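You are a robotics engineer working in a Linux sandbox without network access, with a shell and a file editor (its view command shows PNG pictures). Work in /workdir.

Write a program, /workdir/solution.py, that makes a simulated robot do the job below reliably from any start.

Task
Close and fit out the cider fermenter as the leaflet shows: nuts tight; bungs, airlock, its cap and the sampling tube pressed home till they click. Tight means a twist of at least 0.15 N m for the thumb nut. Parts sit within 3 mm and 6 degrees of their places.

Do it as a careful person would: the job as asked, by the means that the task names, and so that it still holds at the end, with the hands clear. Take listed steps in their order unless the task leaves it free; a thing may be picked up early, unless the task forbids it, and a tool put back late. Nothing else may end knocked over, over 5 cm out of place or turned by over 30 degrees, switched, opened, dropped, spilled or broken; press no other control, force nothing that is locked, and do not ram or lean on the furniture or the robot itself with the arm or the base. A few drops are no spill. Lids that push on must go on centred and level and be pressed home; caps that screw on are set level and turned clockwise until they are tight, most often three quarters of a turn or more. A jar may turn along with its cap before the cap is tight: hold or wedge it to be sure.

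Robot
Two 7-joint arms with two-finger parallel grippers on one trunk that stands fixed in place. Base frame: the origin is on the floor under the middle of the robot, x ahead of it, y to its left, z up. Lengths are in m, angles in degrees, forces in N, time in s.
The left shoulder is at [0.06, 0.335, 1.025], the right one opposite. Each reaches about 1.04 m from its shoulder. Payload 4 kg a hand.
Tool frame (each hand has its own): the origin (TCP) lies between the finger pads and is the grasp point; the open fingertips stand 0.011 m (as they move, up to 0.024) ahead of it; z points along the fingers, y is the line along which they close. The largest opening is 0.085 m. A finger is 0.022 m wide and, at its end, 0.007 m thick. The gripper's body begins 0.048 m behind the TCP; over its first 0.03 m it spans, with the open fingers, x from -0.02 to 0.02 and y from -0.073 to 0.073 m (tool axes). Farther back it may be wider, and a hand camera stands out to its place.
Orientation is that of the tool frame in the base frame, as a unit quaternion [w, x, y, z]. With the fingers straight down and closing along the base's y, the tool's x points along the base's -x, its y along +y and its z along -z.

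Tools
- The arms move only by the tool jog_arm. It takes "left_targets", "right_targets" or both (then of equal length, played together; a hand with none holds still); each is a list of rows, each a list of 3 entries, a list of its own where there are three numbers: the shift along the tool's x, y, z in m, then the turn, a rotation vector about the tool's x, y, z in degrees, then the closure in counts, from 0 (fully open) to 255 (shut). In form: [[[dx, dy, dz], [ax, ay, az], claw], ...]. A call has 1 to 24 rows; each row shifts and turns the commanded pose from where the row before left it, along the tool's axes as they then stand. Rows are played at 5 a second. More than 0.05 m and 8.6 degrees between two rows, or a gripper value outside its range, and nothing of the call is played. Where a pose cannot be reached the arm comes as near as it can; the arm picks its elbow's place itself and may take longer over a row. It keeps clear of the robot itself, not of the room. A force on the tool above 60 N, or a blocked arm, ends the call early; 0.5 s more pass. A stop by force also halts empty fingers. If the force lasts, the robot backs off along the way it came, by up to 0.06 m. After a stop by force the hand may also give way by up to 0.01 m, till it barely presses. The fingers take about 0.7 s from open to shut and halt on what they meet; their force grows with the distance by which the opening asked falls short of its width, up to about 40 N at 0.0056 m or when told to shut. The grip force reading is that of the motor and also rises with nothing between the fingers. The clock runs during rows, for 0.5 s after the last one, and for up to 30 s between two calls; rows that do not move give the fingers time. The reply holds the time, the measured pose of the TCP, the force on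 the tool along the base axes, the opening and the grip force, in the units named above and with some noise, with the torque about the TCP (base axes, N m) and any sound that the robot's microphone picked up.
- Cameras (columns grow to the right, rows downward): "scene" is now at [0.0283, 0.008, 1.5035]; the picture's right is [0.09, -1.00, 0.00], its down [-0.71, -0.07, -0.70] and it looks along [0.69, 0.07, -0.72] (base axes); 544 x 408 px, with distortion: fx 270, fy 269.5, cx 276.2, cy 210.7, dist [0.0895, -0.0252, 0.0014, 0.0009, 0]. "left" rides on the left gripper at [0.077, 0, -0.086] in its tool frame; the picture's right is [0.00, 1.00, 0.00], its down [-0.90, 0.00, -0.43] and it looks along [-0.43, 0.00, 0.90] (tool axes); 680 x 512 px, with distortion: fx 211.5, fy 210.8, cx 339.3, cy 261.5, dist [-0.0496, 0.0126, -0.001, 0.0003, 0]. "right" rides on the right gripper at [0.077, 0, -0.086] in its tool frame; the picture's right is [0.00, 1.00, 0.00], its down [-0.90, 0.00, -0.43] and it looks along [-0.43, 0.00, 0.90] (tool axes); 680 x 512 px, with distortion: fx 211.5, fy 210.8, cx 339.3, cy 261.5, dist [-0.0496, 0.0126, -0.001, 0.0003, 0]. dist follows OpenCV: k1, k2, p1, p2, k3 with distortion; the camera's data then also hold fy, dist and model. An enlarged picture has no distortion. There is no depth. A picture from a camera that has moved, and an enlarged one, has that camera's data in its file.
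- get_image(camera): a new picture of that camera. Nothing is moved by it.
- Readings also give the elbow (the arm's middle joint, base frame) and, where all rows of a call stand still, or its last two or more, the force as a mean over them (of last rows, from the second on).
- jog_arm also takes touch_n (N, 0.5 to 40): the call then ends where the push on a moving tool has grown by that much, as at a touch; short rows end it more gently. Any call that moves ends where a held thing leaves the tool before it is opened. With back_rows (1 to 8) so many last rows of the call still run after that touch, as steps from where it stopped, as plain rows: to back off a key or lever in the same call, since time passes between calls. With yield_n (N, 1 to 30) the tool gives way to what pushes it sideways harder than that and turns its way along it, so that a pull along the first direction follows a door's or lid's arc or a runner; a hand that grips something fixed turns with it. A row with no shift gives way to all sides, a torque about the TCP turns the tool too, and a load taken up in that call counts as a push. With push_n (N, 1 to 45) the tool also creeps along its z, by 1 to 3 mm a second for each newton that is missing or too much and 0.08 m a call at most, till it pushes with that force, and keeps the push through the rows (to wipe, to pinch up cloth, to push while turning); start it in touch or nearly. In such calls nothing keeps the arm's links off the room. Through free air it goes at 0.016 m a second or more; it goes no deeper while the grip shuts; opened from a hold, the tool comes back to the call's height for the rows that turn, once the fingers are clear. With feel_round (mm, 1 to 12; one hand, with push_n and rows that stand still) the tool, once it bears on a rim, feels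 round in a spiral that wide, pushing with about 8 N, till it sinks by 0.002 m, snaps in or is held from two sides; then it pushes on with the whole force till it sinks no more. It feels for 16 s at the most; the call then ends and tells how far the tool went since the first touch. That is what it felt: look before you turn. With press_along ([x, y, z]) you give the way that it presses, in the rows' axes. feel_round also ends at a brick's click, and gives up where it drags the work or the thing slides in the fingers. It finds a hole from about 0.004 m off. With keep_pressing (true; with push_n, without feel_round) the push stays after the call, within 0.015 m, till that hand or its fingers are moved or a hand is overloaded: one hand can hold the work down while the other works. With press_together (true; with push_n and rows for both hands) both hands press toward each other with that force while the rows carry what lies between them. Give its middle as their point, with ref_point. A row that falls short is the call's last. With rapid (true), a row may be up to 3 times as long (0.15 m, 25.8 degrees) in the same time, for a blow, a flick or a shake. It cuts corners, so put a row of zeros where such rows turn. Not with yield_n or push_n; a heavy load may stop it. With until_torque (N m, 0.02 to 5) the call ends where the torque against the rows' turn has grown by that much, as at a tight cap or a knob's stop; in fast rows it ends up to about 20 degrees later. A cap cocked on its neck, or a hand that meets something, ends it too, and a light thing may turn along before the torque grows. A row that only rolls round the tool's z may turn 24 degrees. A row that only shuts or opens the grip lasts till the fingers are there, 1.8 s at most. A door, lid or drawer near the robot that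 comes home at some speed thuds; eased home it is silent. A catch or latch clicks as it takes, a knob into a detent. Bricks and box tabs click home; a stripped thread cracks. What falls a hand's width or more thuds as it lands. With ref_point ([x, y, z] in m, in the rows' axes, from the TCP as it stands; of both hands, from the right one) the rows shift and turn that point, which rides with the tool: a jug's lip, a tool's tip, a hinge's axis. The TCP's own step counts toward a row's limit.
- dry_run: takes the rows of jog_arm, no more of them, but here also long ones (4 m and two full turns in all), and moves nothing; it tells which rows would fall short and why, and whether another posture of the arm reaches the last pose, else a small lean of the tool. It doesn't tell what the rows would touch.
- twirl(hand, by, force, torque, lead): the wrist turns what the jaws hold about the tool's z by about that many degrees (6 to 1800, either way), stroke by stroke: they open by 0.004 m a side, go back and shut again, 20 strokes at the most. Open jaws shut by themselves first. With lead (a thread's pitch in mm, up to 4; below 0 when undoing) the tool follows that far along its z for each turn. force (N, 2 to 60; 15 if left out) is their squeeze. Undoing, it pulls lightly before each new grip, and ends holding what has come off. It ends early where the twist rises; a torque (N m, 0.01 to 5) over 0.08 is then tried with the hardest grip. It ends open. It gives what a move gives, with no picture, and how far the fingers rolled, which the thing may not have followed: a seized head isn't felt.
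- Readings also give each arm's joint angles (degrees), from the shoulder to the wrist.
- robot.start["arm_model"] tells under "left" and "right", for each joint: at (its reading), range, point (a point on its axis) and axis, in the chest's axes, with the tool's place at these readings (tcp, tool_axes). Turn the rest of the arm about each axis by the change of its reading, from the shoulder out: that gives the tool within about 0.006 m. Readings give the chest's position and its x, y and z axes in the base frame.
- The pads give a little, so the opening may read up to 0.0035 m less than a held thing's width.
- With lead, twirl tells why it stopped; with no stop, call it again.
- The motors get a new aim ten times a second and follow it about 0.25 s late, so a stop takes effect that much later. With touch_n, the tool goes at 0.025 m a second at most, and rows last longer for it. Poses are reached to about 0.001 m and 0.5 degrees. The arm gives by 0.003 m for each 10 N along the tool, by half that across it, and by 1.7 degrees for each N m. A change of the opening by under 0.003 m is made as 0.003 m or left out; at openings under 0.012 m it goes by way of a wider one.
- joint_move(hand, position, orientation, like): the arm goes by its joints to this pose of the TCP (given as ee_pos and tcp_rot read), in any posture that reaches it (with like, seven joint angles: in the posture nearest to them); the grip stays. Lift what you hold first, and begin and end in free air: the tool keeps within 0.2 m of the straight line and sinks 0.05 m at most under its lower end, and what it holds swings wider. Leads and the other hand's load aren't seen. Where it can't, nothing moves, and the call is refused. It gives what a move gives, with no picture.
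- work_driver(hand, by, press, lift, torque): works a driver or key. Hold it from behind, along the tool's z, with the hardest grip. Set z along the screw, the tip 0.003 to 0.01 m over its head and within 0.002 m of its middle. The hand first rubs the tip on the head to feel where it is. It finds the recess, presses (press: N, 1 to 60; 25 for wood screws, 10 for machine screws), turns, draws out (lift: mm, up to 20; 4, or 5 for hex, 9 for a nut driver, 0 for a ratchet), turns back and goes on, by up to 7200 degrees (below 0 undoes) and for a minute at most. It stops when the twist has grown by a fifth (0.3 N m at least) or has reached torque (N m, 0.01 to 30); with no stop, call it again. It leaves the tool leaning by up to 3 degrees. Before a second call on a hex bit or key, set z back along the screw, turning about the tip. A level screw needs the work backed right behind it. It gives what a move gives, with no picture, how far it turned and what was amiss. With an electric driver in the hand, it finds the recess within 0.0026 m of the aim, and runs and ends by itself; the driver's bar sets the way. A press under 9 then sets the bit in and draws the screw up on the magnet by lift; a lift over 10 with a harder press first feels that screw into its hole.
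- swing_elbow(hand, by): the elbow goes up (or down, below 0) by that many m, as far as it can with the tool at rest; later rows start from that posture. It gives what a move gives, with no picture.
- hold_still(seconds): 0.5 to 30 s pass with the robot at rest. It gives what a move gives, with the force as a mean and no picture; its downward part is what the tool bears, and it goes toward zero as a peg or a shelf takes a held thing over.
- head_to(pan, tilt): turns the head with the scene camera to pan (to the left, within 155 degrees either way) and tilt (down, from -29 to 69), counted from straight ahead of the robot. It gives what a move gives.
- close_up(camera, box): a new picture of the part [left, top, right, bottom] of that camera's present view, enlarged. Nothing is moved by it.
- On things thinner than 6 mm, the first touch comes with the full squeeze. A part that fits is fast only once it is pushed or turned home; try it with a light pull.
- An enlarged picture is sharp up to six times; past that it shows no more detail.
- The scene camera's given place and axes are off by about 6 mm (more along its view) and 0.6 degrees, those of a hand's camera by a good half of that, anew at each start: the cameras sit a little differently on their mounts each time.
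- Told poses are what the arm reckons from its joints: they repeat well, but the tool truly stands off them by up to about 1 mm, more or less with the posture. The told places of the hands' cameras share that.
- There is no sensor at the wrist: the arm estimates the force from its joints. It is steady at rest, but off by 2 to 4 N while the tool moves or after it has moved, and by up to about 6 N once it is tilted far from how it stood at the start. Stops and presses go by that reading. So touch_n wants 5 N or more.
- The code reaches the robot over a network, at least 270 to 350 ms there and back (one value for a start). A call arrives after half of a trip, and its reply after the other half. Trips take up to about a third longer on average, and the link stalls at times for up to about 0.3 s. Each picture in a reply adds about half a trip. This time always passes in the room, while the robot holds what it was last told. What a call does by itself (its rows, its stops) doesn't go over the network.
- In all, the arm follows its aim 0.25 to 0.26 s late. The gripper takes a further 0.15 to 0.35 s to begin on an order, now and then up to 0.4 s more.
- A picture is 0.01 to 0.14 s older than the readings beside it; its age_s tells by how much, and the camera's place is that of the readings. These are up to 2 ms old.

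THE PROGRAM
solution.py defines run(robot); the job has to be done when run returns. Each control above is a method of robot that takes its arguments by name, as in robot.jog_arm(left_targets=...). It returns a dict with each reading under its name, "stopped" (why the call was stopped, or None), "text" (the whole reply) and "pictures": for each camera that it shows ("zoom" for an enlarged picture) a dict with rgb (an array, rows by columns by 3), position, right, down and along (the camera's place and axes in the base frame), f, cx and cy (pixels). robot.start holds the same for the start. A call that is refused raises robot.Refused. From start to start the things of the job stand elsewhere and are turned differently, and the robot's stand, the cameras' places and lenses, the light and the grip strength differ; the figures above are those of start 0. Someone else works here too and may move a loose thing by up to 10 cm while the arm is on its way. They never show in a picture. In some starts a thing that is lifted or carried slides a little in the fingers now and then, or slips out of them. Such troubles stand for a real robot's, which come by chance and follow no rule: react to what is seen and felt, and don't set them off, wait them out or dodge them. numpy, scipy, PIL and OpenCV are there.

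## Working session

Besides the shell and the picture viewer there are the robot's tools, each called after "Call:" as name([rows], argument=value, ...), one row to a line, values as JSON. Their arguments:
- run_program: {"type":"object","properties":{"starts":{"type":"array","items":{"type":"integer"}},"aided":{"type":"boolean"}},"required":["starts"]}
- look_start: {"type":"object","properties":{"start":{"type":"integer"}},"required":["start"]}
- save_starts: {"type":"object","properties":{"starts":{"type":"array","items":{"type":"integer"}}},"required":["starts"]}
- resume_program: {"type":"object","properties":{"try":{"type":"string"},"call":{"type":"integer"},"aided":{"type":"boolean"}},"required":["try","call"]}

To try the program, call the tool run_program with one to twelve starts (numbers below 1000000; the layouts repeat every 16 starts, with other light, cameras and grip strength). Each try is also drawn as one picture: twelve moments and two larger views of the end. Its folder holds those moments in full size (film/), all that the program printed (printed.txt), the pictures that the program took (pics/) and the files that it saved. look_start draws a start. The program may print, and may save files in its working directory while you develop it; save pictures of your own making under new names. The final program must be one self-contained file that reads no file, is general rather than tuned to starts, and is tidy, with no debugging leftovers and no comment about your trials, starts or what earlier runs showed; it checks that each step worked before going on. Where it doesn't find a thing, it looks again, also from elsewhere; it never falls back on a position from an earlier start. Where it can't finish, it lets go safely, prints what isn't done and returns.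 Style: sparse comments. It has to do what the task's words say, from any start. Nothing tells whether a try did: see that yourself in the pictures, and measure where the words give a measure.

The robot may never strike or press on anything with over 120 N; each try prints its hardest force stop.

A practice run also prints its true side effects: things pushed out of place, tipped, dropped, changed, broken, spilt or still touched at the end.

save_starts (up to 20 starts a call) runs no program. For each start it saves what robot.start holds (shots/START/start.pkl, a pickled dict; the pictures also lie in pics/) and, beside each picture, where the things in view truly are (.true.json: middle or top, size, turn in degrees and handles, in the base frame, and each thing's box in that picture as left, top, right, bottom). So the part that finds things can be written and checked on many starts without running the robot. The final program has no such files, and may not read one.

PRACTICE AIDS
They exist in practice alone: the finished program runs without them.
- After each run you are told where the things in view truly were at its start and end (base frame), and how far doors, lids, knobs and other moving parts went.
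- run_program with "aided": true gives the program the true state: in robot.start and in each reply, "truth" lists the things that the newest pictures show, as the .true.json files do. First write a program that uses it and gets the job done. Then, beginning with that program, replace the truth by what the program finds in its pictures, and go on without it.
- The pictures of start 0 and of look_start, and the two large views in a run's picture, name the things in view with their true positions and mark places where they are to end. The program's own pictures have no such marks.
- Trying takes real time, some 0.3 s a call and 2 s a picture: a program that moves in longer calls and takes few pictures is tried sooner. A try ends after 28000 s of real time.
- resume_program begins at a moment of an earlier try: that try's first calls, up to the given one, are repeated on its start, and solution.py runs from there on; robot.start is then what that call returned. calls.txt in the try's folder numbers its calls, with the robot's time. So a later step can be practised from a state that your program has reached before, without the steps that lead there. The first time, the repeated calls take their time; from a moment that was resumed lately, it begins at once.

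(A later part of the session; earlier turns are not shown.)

Call:
run_program(starts=[64,65,70,72,73,76,79,78], aided=true)

```text
start 64: the program ran to its end; ended at 1607 s after 608 calls; force stops 0; side effects: none; picture: runs/027_start64/film.png
truly, at the start (base frame, m): cider fermenter middle [0.728, 0.057, 0.828], turned -101.0 degrees; seal ring middle [0.881, -0.321, 0.752], turned -46.0 degrees; fermenter lid middle [0.805, 0.382, 0.771], turned -90.0 degrees; airlock bell middle [0.708, -0.318, 0.767], turned 42.0 degrees; thermometer middle [0.69, -0.217, 0.761], turned 20.0 degrees; thumb nut middle [0.729, 0.204, 0.749], turned 153.0 degrees; thumb nut middle [0.567, 0.232, 0.749], turned 67.0 degrees; red bung middle [0.666, 0.488, 0.764], turned -90.0 degrees; blue bung middle [0.666, 0.436, 0.764], turned -90.0 degrees; yellow bung middle [0.668, 0.533, 0.753], turned 108.0 degrees; airlock body middle [0.584, 0.055, 0.756], turned -51.0 degrees; airlock cap middle [0.728, -0.395, 0.76], turned -177.0 degrees; sampling tube middle [0.714, -0.154, 0.81], turned -76.0 degrees
truly, at the end (base frame, m): cider fermenter middle [0.727, 0.058, 0.828], turned -101.0 degrees; seal ring middle [0.714, 0.061, 0.89], turned -26.0 degrees; fermenter lid middle [0.729, 0.057, 0.904], turned -101.0 degrees; airlock bell middle [0.745, 0.054, 0.964], turned 46.0 degrees; thermometer middle [0.705, 0.089, 0.89], turned 92.0 degrees; thumb nut middle [0.731, 0.142, 0.912], turned -102.0 degrees; thumb nut middle [0.699, -0.021, 0.912], turned 6.0 degrees; red bung middle [0.746, 0.054, 0.913], turned -94.0 degrees; blue bung middle [0.705, 0.09, 0.913], turned -117.0 degrees; yellow bung middle [0.695, 0.037, 0.913], turned 22.0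 degrees; airlock body middle [0.746, 0.054, 0.94], turned 169.0 degrees; airlock cap middle [0.746, 0.054, 0.975], turned -109.0 degrees; sampling tube middle [0.695, 0.037, 0.897], turned -71.0 degrees
fitted 12 troubles 1 [] t 1607.2 cpu 168

start 65: the program ran to its end; ended at 1532 s after 572 calls; force stops 0; side effects: none; picture: runs/027_start65/film.png
truly, at the start (base frame, m): cider fermenter middle [0.692, 0.041, 0.828], turned -86.0 degrees; seal ring middle [0.81, -0.364, 0.754], turned -129.0 degrees; fermenter lid middle [0.762, 0.312, 0.771], turned -100.0 degrees; airlock bell middle [0.593, -0.381, 0.767], turned 160.0 degrees; thermometer middle [0.805, -0.183, 0.756], turned 105.0 degrees; thumb nut middle [0.515, 0.223, 0.749], turned -151.0 degrees; thumb nut middle [0.543, -0.048, 0.749], turned 94.0 degrees; red bung middle [0.644, 0.441, 0.764], turned -100.0 degrees; blue bung middle [0.635, 0.39, 0.764], turned -100.0 degrees; yellow bung middle [0.63, 0.486, 0.753], turned 0.0 degrees; airlock body middle [0.68, -0.164, 0.766], turned -63.0 degrees; airlock cap middle [0.656, -0.347, 0.762], turned 173.0 degrees; sampling tube middle [0.726, -0.209, 0.81], turned -100.0 degrees; lid board middle [0.719, 0.32, 0.752], turned -100.0 degrees; airlock board middle [0.709, -0.303, 0.78], turned -100.0 degrees
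truly, at the end (base frame, m): cider fermenter middle [0.691, 0.041, 0.828], turned -86.0 degrees; seal ring middle [0.679, 0.041, 0.89], turned -81.0 degrees; fermenter lid middle [0.693, 0.042, 0.904], turned -86.0 degrees; airlock bell middle [0.71, 0.043, 0.964], turned 178.0 degrees; thermometer middle [0.661, 0.067, 0.89], turned 132.0 degrees; thumb nut middle [0.685, -0.042, 0.912], turned 136.0 degrees; thumb nut middle [0.674, 0.123, 0.912], turned 82.0 degrees; red bung middle [0.71, 0.043, 0.913], turned -111.0 degrees; blue bung middle [0.662, 0.066, 0.913], turned -110.0 degrees; yellow bung middle [0.666, 0.013, 0.913], turned -3.0 degrees; airlock body middle [0.71, 0.043, 0.94], turned 98.0 degrees; airlock cap middle [0.71, 0.043, 0.975], turned 177.0 degrees; sampling tube middle [0.666, 0.013, 0.897], turned -87.0 degrees
fitted 12 troubles 0 [] t 1531.5 cpu 171

start 70: the program ran to its end; ended at 1615 s after 588 calls; force stops 0; side effects: none; picture: runs/027_start70/film.png
truly, at the start (base frame, m): cider fermenter middle [0.692, 0.095, 0.828], turned -85.0 degrees; seal ring middle [0.792, -0.272, 0.754], turned -108.0 degrees; fermenter lid middle [0.751, 0.363, 0.771], turned -90.0 degrees; airlock bell middle [0.535, -0.228, 0.757], turned 154.0 degrees; thermometer middle [0.741, -0.197, 0.808], turned 125.0 degrees; thumb nut middle [0.523, 0.284, 0.749], turned 114.0 degrees; thumb nut middle [0.749, 0.233, 0.759], turned 22.0 degrees; red bung middle [0.613, 0.469, 0.764], turned -90.0 degrees; blue bung middle [0.612, 0.417, 0.764], turned -90.0 degrees; yellow bung middle [0.661, 0.513, 0.753], turned -153.0 degrees; airlock body middle [0.571, 0.073, 0.756], turned -35.0 degrees; airlock cap middle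 [0.618, -0.23, 0.762], turned 47.0 degrees; sampling tube middle [0.688, -0.143, 0.81], turned -90.0 degrees
truly, at the end (base frame, m): cider fermenter middle [0.691, 0.094, 0.828], turned -85.0 degrees; seal ring middle [0.679, 0.094, 0.89], turned -152.0 degrees; fermenter lid middle [0.693, 0.095, 0.904], turned -85.0 degrees; airlock bell middle [0.71, 0.097, 0.964], turned -171.0 degrees; thermometer middle [0.662, 0.119, 0.89], turned 122.0 degrees; thumb nut middle [0.673, 0.176, 0.912], turned 83.0 degrees; thumb nut middle [0.686, 0.011, 0.912], turned -8.0 degrees; red bung middle [0.71, 0.096, 0.913], turned -137.0 degrees; blue bung middle [0.661, 0.119, 0.913], turned -116.0 degrees; yellow bung middle [0.666, 0.065, 0.913], turned 177.0 degrees; airlock body middle [0.71, 0.096, 0.94], turned -139.0 degrees; airlock cap middle [0.71, 0.096, 0.975], turned 67.0 degrees; sampling tube middle [0.666, 0.065, 0.897], turned -88.0 degrees; lid board middle [0.707, 0.363, 0.752], turned -90.0 degrees
fitted 12 troubles 0 [] t 1614.5 cpu 179

start 72: the program ran to its end; ended at 1589 s after 615 calls; force stops 0; side effects: none; picture: runs/027_start72/film.png
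truly, at the start (base frame, m): cider fermenter middle [0.676, 0.032, 0.828], turned -80.0 degrees; seal ring middle [0.769, -0.368, 0.754], turned 172.0 degrees; fermenter lid middle [0.739, 0.329, 0.771], turned -90.0 degrees; airlock bell middle [0.631, -0.389, 0.767], turned 44.0 degrees; thermometer middle [0.563, -0.222, 0.808], turned 133.0 degrees; thumb nut middle [0.808, 0.152, 0.749], turned 3.0 degrees; thumb nut middle [0.596, 0.184, 0.75], turned 41.0 degrees; red bung middle [0.6, 0.434, 0.764], turned -90.0 degrees; blue bung middle [0.6, 0.382, 0.764], turned -90.0 degrees; yellow bung middle [0.521, 0.393, 0.753], turned -150.0 degrees; airlock body middle [0.743, -0.225, 0.766], turned -115.0 degrees; airlock cap middle [0.532, -0.405, 0.759], turned -170.0 degrees; sampling tube middle [0.672, -0.183, 0.81], turned -90.0 degrees
truly, at the end (base frame, m): cider fermenter middle [0.675, 0.032, 0.828], turned -80.0 degrees; seal ring middle [0.664, 0.031, 0.89], turned -119.0 degrees; fermenter lid middle [0.677, 0.032, 0.904], turned -80.0 degrees; airlock bell middle [0.693, 0.034, 0.964], turned 25.0 degrees; thermometer middle [0.644, 0.055, 0.89], turned -166.0 degrees; thumb nut middle [0.65, 0.112, 0.912], turned -62.0 degrees; thumb nut middle [0.677, -0.052, 0.912], turned -24.0 degrees; red bung middle [0.694, 0.035, 0.913], turned -103.0 degrees; blue bung middle [0.644, 0.054, 0.913], turned -103.0 degrees; yellow bung middle [0.653, 0.001, 0.913], turned 168.0 degrees; airlock body middle [0.694, 0.035, 0.94], turned -148.0 degrees; airlock cap middle [0.694, 0.035, 0.975], turned 19.0 degrees; sampling tube middle [0.653, 0.001, 0.897], turned -80.0 degrees; lid board middle [0.695, 0.329, 0.752], turned -90.0 degrees
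fitted 12 troubles 1 [] t 1589.0 cpu 164

start 73: the program ran to its end; ended at 1621 s after 589 calls; force stops 0; side effects: none; picture: runs/027_start73/film.png
truly, at the start (base frame, m): cider fermenter middle [0.708, 0.106, 0.828], turned -114.0 degrees; seal ring middle [0.843, -0.249, 0.752], turned -59.0 degrees; fermenter lid middle [0.759, 0.413, 0.771], turned -96.0 degrees; airlock bell middle [0.649, -0.291, 0.767], turned -23.0 degrees; thermometer middle [0.715, -0.144, 0.761], turned 174.0 degrees; thumb nut middle [0.619, 0.274, 0.749], turned -72.0 degrees; thumb nut middle [0.567, 0.302, 0.759], turned 27.0 degrees; red bung middle [0.633, 0.533, 0.764], turned -96.0 degrees; blue bung middle [0.627, 0.482, 0.764], turned -96.0 degrees; yellow bung middle [0.539, 0.546, 0.753], turned -69.0 degrees; airlock body middle [0.53, 0.05, 0.756], turned -125.0 degrees; airlock cap middle [0.519, -0.237, 0.757], turned 65.0 degrees; sampling tube middle [0.666, -0.126, 0.81], turned -83.0 degrees; airlock board middle [0.677, -0.22, 0.78], turned -83.0 degrees; lid board middle [0.715, 0.418, 0.752], turned -96.0 degrees
truly, at the end (base frame, m): cider fermenter middle [0.708, 0.106, 0.828], turned -114.0 degrees; seal ring middle [0.696, 0.112, 0.89], turned -5.0 degrees; fermenter lid middle [0.709, 0.105, 0.904], turned -114.0 degrees; airlock bell middle [0.725, 0.099, 0.964], turned 12.0 degrees; thermometer middle [0.693, 0.142, 0.89], turned 149.0 degrees; thumb nut middle [0.663, 0.035, 0.912], turned 120.0 degrees; thumb nut middle [0.73, 0.187, 0.912], turned -38.0 degrees; red bung middle [0.725, 0.099, 0.913], turned -121.0 degrees; blue bung middle [0.693, 0.142, 0.913], turned -121.0 degrees; yellow bung middle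 [0.671, 0.093, 0.913], turned 30.0 degrees; airlock body middle [0.725, 0.099, 0.94], turned 128.0 degrees; airlock cap middle [0.725, 0.099, 0.975], turned 160.0 degrees; sampling tube middle [0.671, 0.093, 0.897], turned -61.0 degrees; lid board middle [0.715, 0.418, 0.752], turned -96.0 degrees
fitted 12 troubles 0 [] t 1620.8 cpu 184

start 76: the program ran to its end; ended at 1775 s after 667 calls; force stops 0; side effects: none; picture: runs/027_start76/film.png
truly, at the start (base frame, m): cider fermenter middle [0.66, 0.02, 0.828], turned -90.0 degrees; seal ring middle [0.795, -0.365, 0.754], turned 164.0 degrees; fermenter lid middle [0.755, 0.336, 0.771], turned -88.0 degrees; airlock bell middle [0.623, -0.312, 0.767], turned 95.0 degrees; thermometer middle [0.75, -0.14, 0.756], turned 32.0 degrees; thumb nut middle [0.683, 0.16, 0.749], turned 158.0 degrees; thumb nut middle [0.526, 0.225, 0.749], turned 170.0 degrees; red bung middle [0.612, 0.436, 0.764], turned -88.0 degrees; blue bung middle [0.614, 0.384, 0.764], turned -88.0 degrees; yellow bung middle [0.52, 0.46, 0.753], turned -63.0 degrees; airlock body middle [0.939, -0.212, 0.756], turned 180.0 degrees; airlock cap middle [0.607, -0.374, 0.762], turned -97.0 degrees; sampling tube middle [0.697, -0.212, 0.81], turned -92.0 degrees; lid board middle [0.711, 0.335, 0.752], turned -88.0 degrees; airlock board middle [0.693, -0.306, 0.78], turned -92.0 degrees
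truly, at the end (base frame, m): cider fermenter middle [0.66, 0.019, 0.828], turned -90.0 degrees; seal ring middle [0.649, 0.02, 0.89], turned 178.0 degrees; fermenter lid middle [0.662, 0.019, 0.904], turned -90.0 degrees; airlock bell middle [0.679, 0.019, 0.964], turned 110.0 degrees; thermometer middle [0.632, 0.046, 0.89], turned 26.0 degrees; thumb nut middle [0.649, 0.102, 0.912], turned -32.0 degrees; thumb nut middle [0.648, -0.064, 0.912], turned 106.0 degrees; red bung middle [0.679, 0.019, 0.913], turned -91.0 degrees; blue bung middle [0.633, 0.046, 0.914], turned -98.0 degrees; yellow bung middle [0.632, -0.008, 0.913], turned -97.0 degrees; airlock body middle [0.679, 0.019, 0.94], turned 85.0 degrees; airlock cap middle [0.679, 0.019, 0.975], turned -97.0 degrees; sampling tube middle [0.633, -0.008, 0.897], turned -76.0 degrees
fitted 12 troubles 2 [] t 1775.0 cpu 198

start 79: the program ran to its end; ended at 1625 s after 619 calls; force stops 0; side effects: none; picture: runs/027_start79/film.png
truly, at the start (base frame, m): cider fermenter middle [0.666, 0.131, 0.828], turned -87.0 degrees; seal ring middle [0.79, -0.196, 0.754], turned 30.0 degrees; fermenter lid middle [0.731, 0.422, 0.771], turned -91.0 degrees; airlock bell middle [0.664, -0.358, 0.749], turned 178.0 degrees; thermometer middle [0.59, -0.094, 0.758], turned -7.0 degrees; thumb nut middle [0.831, 0.249, 0.749], turned -5.0 degrees; thumb nut middle [0.632, 0.272, 0.749], turned 16.0 degrees; red bung middle [0.592, 0.528, 0.764], turned -91.0 degrees; blue bung middle [0.592, 0.476, 0.764], turned -91.0 degrees; yellow bung middle [0.592, 0.424, 0.764], turned -91.0 degrees; airlock body middle [0.561, -0.036, 0.756], turned 75.0 degrees; airlock cap middle [0.624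, -0.266, 0.762], turned 134.0 degrees; sampling tube middle [0.709, -0.099, 0.81], turned -85.0 degrees; airlock board middle [0.718, -0.194, 0.78], turned -85.0 degrees
truly, at the end (base frame, m): cider fermenter middle [0.666, 0.131, 0.828], turned -87.0 degrees; seal ring middle [0.654, 0.131, 0.89], turned 54.0 degrees; fermenter lid middle [0.668, 0.131, 0.904], turned -87.0 degrees; airlock bell middle [0.685, 0.133, 0.964], turned -68.0 degrees; thermometer middle [0.637, 0.156, 0.89], turned 109.0 degrees; thumb nut middle [0.658, 0.048, 0.912], turned 56.0 degrees; thumb nut middle [0.65, 0.214, 0.912], turned -118.0 degrees; red bung middle [0.685, 0.132, 0.913], turned -117.0 degrees; blue bung middle [0.637, 0.157, 0.913], turned -117.0 degrees; yellow bung middle [0.64, 0.103, 0.913], turned -117.0 degrees; airlock body middle [0.685, 0.132, 0.94], turned -117.0 degrees; airlock cap middle [0.685, 0.132, 0.975], turned 152.0 degrees; sampling tube middle [0.64, 0.103, 0.897], turned -68.0 degrees; lid board middle [0.686, 0.422, 0.752], turned -91.0 degrees
fitted 12 troubles 2 [] t 1625.1 cpu 170

start 78: the program ran to its end; ended at 1823 s after 675 calls; force stops 0; side effects: none; picture: runs/027_start78/film.png
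truly, at the start (base frame, m): cider fermenter middle [0.69, 0.145, 0.828], turned -91.0 degrees; seal ring middle [0.83, -0.278, 0.754], turned 120.0 degrees; fermenter lid middle [0.751, 0.426, 0.771], turned -94.0 degrees; airlock bell middle [0.511, -0.228, 0.757], turned -25.0 degrees; thermometer middle [0.925, -0.136, 0.751], turned 1.0 degrees; thumb nut middle [0.659, 0.302, 0.759], turned 102.0 degrees; thumb nut middle [0.575, 0.288, 0.752], turned 37.0 degrees; red bung middle [0.619, 0.541, 0.764], turned -94.0 degrees; blue bung middle [0.615, 0.489, 0.764], turned -94.0 degrees; yellow bung middle [0.518, 0.55, 0.753], turned 100.0 degrees; airlock body middle [0.675, -0.03, 0.756], turned 37.0 degrees; airlock cap middle [0.595, -0.268, 0.762], turned -118.0 degrees; sampling tube middle [0.72, -0.12, 0.81], turned -99.0 degrees; lid board middle [0.707, 0.429, 0.752], turned -94.0 degrees
truly, at the end (base frame, m): cider fermenter middle [0.69, 0.144, 0.828], turned -91.0 degrees; seal ring middle [0.678, 0.144, 0.89], turned -164.0 degrees; fermenter lid middle [0.693, 0.144, 0.904], turned -91.0 degrees; airlock bell middle [0.71, 0.144, 0.964], turned 35.0 degrees; thermometer middle [0.664, 0.171, 0.89], turned -178.0 degrees; thumb nut middle [0.677, 0.061, 0.912], turned 65.0 degrees; thumb nut middle [0.68, 0.227, 0.912], turned -97.0 degrees; red bung middle [0.71, 0.143, 0.913], turned -127.0 degrees; blue bung middle [0.664, 0.171, 0.914], turned -111.0 degrees; yellow bung middle [0.663, 0.117, 0.913], turned 72.0 degrees; airlock body middle [0.71, 0.143, 0.94], turned 56.0 degrees; airlock cap middle [0.71, 0.143, 0.975], turned -89.0 degrees; sampling tube middle [0.663, 0.117, 0.897], turned -84.0 degrees; lid board middle [0.707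, 0.429, 0.752], turned -94.0 degrees
fitted 12 troubles 1 [] t 1822.9 cpu 217
```

```bash
cd /workdir; for s in 64 65 70 72 73 76 79 78; do echo "=== $s"; grep -A1 -E "^Trouble|GIVING" runs/027_start$s/out.txt | cut -c1-220; done
```

```text
=== 64
Trouble: the airlock body is not where it was.
      at close_in:1906 < seize:1919 < w:2622 < take:1979 < fetch:1993 < install:2442 Trouble call 378
=== 65
=== 70
=== 72
Trouble: the right hand has no room to start from.
      at stand_off:1884 < close_in:1894 < seize:1919 < w:2622 < pass_over:2076 < w:2622 < take:1983 < fetch:1993 < install:2442 Trouble call 508
=== 73
=== 76
Trouble: the seal ring slipped out of the fingers.
      at check_load:1974 < lift_out:1964 < take:1982 < fetch:1993 < install:2442 Trouble call 64
--
Trouble: no clear way for the right arm.
      at travel:1278 < pass_over:2064 < w:2622 < take:1983 < fetch:1993 < install:2442 NoWay call 410
=== 79
Trouble: the first nut is not where it was.
      at close_in:1906 < seize:1919 < w:2622 < take:1979 < fetch:1993 < install:2442 Trouble call 131
--
Trouble: no clear way for the left arm.
      at travel:1278 < stand_off:1885 < bring:2199 < install:2446 NoWay call 190
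=== 78
Trouble: the second nut is not where it was.
      at close_in:1906 < seize:1919 < w:2622 < take:1979 < fetch:1993 < install:2442 Trouble call 221
```

View /workdir/runs/027_start78/film.png

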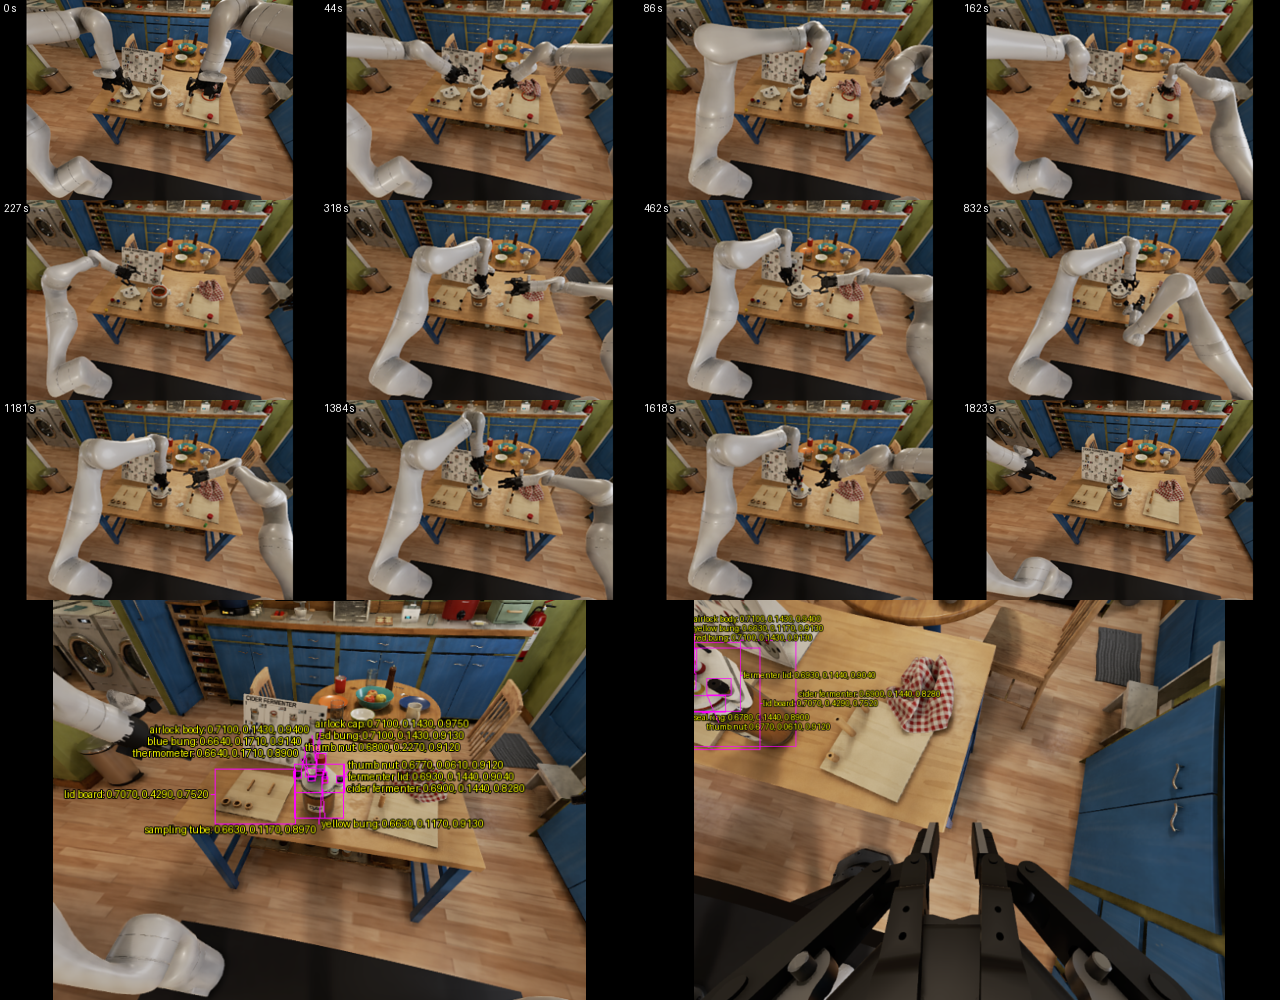

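```bash
cd /workdir && cut -c1-200 runs/027_start76/out.txt | grep -vE "^  p\[|   press " | head -150
```

```text
== checkpoint survey: call 50 t=115.6 cpu=55
   locate seal ring [ 0.796 -0.364  0.754] m0.82 err [ 0.5  0.7 -0.1] tilt 0/0 # 54
   choose seal ring c2.2 right tilt 0 w11  # 54
   seize right ('seal ring', 0.0109) # 63
Trouble: the seal ring slipped out of the fingers.
      at check_load:1974 < lift_out:1964 < take:1982 < fetch:1993 < install:2442 Trouble call 64
== checkpoint trouble: call 64 t=171.4 cpu=57
   find seal ring [ 0.7956 -0.3638  0.7527] # 71
   locate seal ring [ 0.795 -0.365  0.754] m0.85 err [ 0.4  0.4 -0.3] tilt 0/0 # 76
   choose seal ring c2.0 right tilt 0 w11  # 76
   seize right ('seal ring', 0.0109) # 83
seal ring right 0.0109 lean 0 209.1
   entered seal ring [0.6 1.8 0.5]
   inspect seal ring [106, 107] [0.72 0.81] [1.57 1.88] [ 0.8 -0.4  0.1]
   is_home seal ring True err [ 1.2  0.3 -0.2] tilt 0/0 # 107
== checkpoint seal ring: call 107 t=240.3 cpu=64
   locate lid [0.755 0.337 0.772] m0.81 err [-0.3  1.   1.5] tilt 0/0 # 146
   choose lid c0.6 left tilt 0 w30  # 146
   seize left ('lid', 0.0285) # 153
lid left 0.0285 lean 0 343.3
   entered lid [0.9 6.5 0.7]
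   entered lid [0.3 0.4 0.5]
   inspect lid [195, 196] [0.71 0.63] [1.78 1.92] [0.2 0.5 0.6]
   is_home lid True err [-0.7  0.2  1.5] tilt 0/0 # 196
== checkpoint lid: call 196 t=412.6 cpu=82
   choose first nut c1.0 left tilt 15 w27  # 196
   choose second nut c0.2 right tilt 5 w27  # 196
   choose first nut c0.1 left tilt 0 w27  # 196
   choose second nut c1.1 left tilt 15 w27  # 196
   locate first nut [0.684 0.16  0.749] m0.52 err [ 0.5 -0.  -0.2] tilt 0/0 # 201
   choose first nut c1.0 left tilt 15 w27  # 201
   seize left ('first nut', 0.0248) # 208
first nut left 0.0248 lean 14 445.4
   entered first nut [1.5 5.5 0.3]
   seize left ('first nut', 0.0257) # 234
   twirl fingers rolled: 900.0 ; strokes: 6 1.6 0.6
   twirl fingers rolled: 890.0 ; strokes: 6 -2.1 0.7
   twirl fingers rolled: 413.0 ; strokes: 5 ; stopped: the twist at the wrist rose to the torque asked for -2.5 0.8
   inspect first nut [240, 241] [0.51 0.76] [1.51 2.  ] [ 0.7 -0.2  0.5]
   is_home first nut True err [ 0.1 -0.1  0.4] tilt 0/0 # 241
== checkpoint first nut: call 241 t=683.6 cpu=90
   locate second nut [0.526 0.225 0.748] m0.53 err [-0.  -0.4 -1.1] tilt 1/0 # 246
   choose second nut c0.2 right tilt 5 w27  # 246
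   seize right ('second nut', 0.0251) # 255
second nut right 0.0251 lean 6 722.4
   entered second nut [0.8 5.9 2.1]
   twirl fingers rolled: 890.0 ; strokes: 6 2.3 4.3
   twirl fingers rolled: 730.0 ; strokes: 5 0.1 4.2
   twirl fingers rolled: 553.0 ; strokes: 6 ; stopped: the twist at the wrist rose to the torque asked for -1.5 4.9
   inspect second nut [277, 278] [0.68 0.51] [1.41 1.8 ] [ 0.1 -0.3  0.6]
   is_home second nut True err [-0.1  0.6  0.3] tilt 1/0 # 278
== checkpoint second nut: call 278 t=936.9 cpu=98
   locate red bung [0.612 0.436 0.765] m0.80 err [-0.4  0.   1. ] tilt 0/0 # 282
   choose red bung c0.9 left tilt 10 w30  # 282
   seize left ('red bung', 0.0236) # 289
red bung left 0.0236 lean 10 966.5
   entered red bung [0.4 8.6 0.4]
   inspect red bung [314, 315] [0.77 0.95] [1.17 1.62] [0.4 0.1 0.3]
   is_home red bung True err [ 0.1 -0.2  0.8] tilt 0/0 # 315
== checkpoint red bung: call 315 t=1016.9 cpu=105
   locate blue bung [0.614 0.384 0.767] m0.76 err [0.4 0.4 3.2] tilt 0/0 # 320
   choose blue bung c0.5 left tilt 5 w26  # 320
   seize left ('blue bung', 0.0205) # 328
blue bung left 0.0205 lean 5 1048.1
   entered blue bung [ 0.9 10.7  0.2]
   inspect blue bung [353, 354] [0.66 0.87] [1.37 1.71] [0.4 1.5 0.3]
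   is_home blue bung True err [ 0.3 -0.5  1.3] tilt 0/1 # 354
== checkpoint blue bung: call 354 t=1090.5 cpu=111
   locate yellow bung [0.521 0.46  0.756] m0.79 err [ 0.7 -0.2  3.2] tilt 0/0 # 359
   choose yellow bung c0.4 left tilt 5 w23  # 359
   seize left ('yellow bung', 0.0143) # 366
yellow bung left 0.0143 lean 5 1119.2
   entered yellow bung [ 0.2 11.1  0.3]
   inspect yellow bung [392, 393] [0.71 0.86] [1.62 1.92] [0.1 0.7 0.7]
   is_home yellow bung True err [-0.6 -0.2  1.3] tilt 1/0 # 393
== checkpoint yellow bung: call 393 t=1168.4 cpu=117
   locate airlock body [ 0.939 -0.211  0.757] m0.65 err [0.2 0.9 0.8] tilt 91/90 # 399
   choose airlock body c3.3 right tilt 105 w8 HO # 399
   seize right ('airlock body', 0.0081) # 408
Trouble: no clear way for the right arm.
      at travel:1278 < pass_over:2064 < w:2622 < take:1983 < fetch:1993 < install:2442 NoWay call 410
== checkpoint trouble: call 410 t=1208.0 cpu=120
   seize left ('airlock body', 0.0319) # 428
   pass_over right 0.0319 # 430
airlock body left 0.0319 lean 64 1254.7
   entered airlock body [0.5 0.8 0.2]
   inspect airlock body [454, 455] [0.7  0.71] [1.83 1.96] [ 0.3 -0.5  0.6]
   is_home airlock body True err [ 0.4 -0.5  0.4] tilt 1/0 # 455
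== checkpoint airlock body: call 455 t=1309.4 cpu=129
   locate bell [ 0.624 -0.311  0.767] m0.83 err [1.2 0.6 0.4] tilt 1/0 # 461
   choose bell c1.0 left tilt 35 w19  # 461
   seize left ('bell', 0.0189) # 471
bell left 0.0189 lean 35 1345.5
   entered bell [1.5 3.1 1.9]
   inspect bell [490, 491] [0.76 0.58] [1.61 1.63] [ 0.9 -0.   0.2]
   is_home bell True err [-0.6 -0.4  0. ] tilt 0/0 # 491
== checkpoint bell: call 491 t=1373.7 cpu=136
   locate airlock cap [ 0.607 -0.374  0.762] m0.79 err [0.2 0.4 0.3] tilt 0/0 # 495
   choose airlock cap c0.1 right tilt 15 w39  # 495
   seize right ('airlock cap', 0.0387) # 502
airlock cap right 0.0387 lean 16 1401.5
   entered airlock cap [0.3 1.6 0.3]
   inspect airlock cap [525, 526] [0.77 0.8 ] [1.31 2.  ] [0.2 0.5 0.2]
   is_home airlock cap True err [ 0.5 -0.1  0.8] tilt 0/0 # 526
== checkpoint airlock cap: call 526 t=1444.3 cpu=142
   locate thermometer [ 0.75  -0.14   0.757] m0.55 err [-0.2  0.2  1.2] tilt 76/75 # 532
   choose thermometer c3.7 right tilt 60 w4 HO # 532
   seize right ('thermometer', 0.004) # 540
   seize left ('thermometer', 0.0372) # 562
   pass_over right 0.0372 # 564
thermometer left 0.0372 lean 51 1543.9
   entered thermometer [1.7 0.4 0.3]
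   inspect thermometer [589, 590] [0.73 0.56] [1.38 1.58] [2.5 0.6 0.9]
   inspect thermometer [593, 596] [0.68 0.59] [1.15 1.33] [1.8 0.7 1.2]
   is_home thermometer True err [ 0.5 -0.4  0.9] tilt 1/1 # 596
== checkpoint thermometer: call 596 t=1619.7 cpu=164
   locate sampling tube [ 0.697 -0.211  0.811] m0.62 err [-0.   1.1  0.8] tilt 0/0 # 601
   choose sampling tube c0.2 right tilt 10 w16  # 601
   seize right ('sampling tube', 0.0161) # 609
sampling tube right 0.0161 lean 10 1650.4
   entered sampling tube [ 2.7 -1.2  0.3]
   inspect sampling tube [643, 644] [0.4  0.67] [1.36 2.  ] [ 0.6 -0.1  0.2]
   is_home sampling tube True err [-0.9  0.7  1.2] tilt 0/0 # 644
== checkpoint sampling tube: call 644 t=1725.1 cpu=178
   inspect first nut [646, 649] [0.53 0.  ] [1. 1.] [ 2.6 -3.9  2.2]
   inspect first nut [650, 651] [0.53 0.  ] [1. 1.] [ 1.9 -2.8  2.2]
   inspect first nut [653, 655] [0.46 0.56] [1.99 2.  ] [ 0.4 -0.7  2. ]
   is_home first nut True err [-0.4  0.6  0.2] tilt 2/0 # 655
   inspect second nut [646, 649] [0.52 0.52] [1.48 1.54] [ 0.4 -0.7  1. ]
   inspect red bung [646, 649] [0.59 0.72] [0.71 0.92] [0.5 0.2 0.4]
   inspect blue bung [646, 649] [0.72 0.52] [0.63 0.67] [2.9 0.4 4.2]
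   inspect blue bung [656, 657] [0.81 0.76] [0.86 0.96] [0.3 0.5 0.4]
   is_home blue bung True err [ 0.1 -0.   0.4] tilt 0/0 # 657
   inspect yellow bung [646, 649] [0.58 0.8 ] [1.08 1.17] [ 0.4 -0.1  0.6]
   inspect airlock cap [646, 649] [0.71 0.73] [1. 2.] [0.1 0.7 0.1]
   inspect thermometer [646, 649] [0.59 0.58] [0.89 1.19] [3.1 0.8 1. ]
   inspect thermometer [658, 659] [0.62 0.46] [1.01 1.19] [2.  0.5 1.1]
   is_home thermometer True err [ 0.1 -0.   1. ] tilt 1/0 # 659
   inspect sampling tube [646, 649] [0.51 0.57] [1.86 2.  ] [ 1.  -0.1  0.4]
```

```bash
cd /workdir && for s in 64 65 70 72 73 76 79 78; do echo "$s: $(grep -v '^>>' runs/027_start$s/log.txt | grep -oE 'heard: [^;]*|stopped: [^;]*|REFUSED.{0,60}' | sed -E 's/[0-9.]+/N/g' | cut -c1-70 | sort | uniq -c | sort -rn | tr -s ' ' | tr '\n' '|')"; done; ls runs/027_start76 | grep -vE '^p[0-9]|^ck_'; ls runs/027_start76/pics | head -3; head -5 runs/027_start76/calls.txt; du -sh runs; df -h /workdir | tail -1
```

```text
64:  6 heard: snap| 2 stopped: the twist at the wrist rose to the torque asked for| 1 REFUSED joint_move joint_move was refused: it found no way there; n|
65:  6 heard: snap| 2 stopped: the twist at the wrist rose to the torque asked for|
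70:  6 heard: snap| 2 stopped: the twist at the wrist rose to the torque asked for| 2 REFUSED joint_move joint_move was refused: it found no way there; n|
72:  6 heard: snap| 3 REFUSED joint_move joint_move was refused: it found no way there; n| 2 stopped: the twist at the wrist rose to the torque asked for|
73:  6 heard: snap| 2 stopped: the twist at the wrist rose to the torque asked for|
76:  6 heard: snap| 6 REFUSED joint_move joint_move was refused: it found no way there; n| 2 stopped: the twist at the wrist rose to the torque asked for|
79:  7 REFUSED joint_move joint_move was refused: it found no way there; n| 6 heard: snap | 2 stopped: the twist at the wrist rose to the torque asked for|
78:  3 heard: snap | 3 heard: snap| 3 REFUSED joint_move joint_move was refused: it found no way there; n| 2 stopped: the twist at the wrist rose to the torque asked for|
calls.txt
film
film.png
log.txt
out.txt
pics
printed.txt
solution.py
000_left.json
000_left.png
000_right.json
1 6.2 s joint_move
2 12.6 s joint_move
3 13.0 s close_up
4 17.4 s close_up
5 24.3 s joint_move
5.2G	runs
/dev/vda        252G  6.8G   75G   9% /
```

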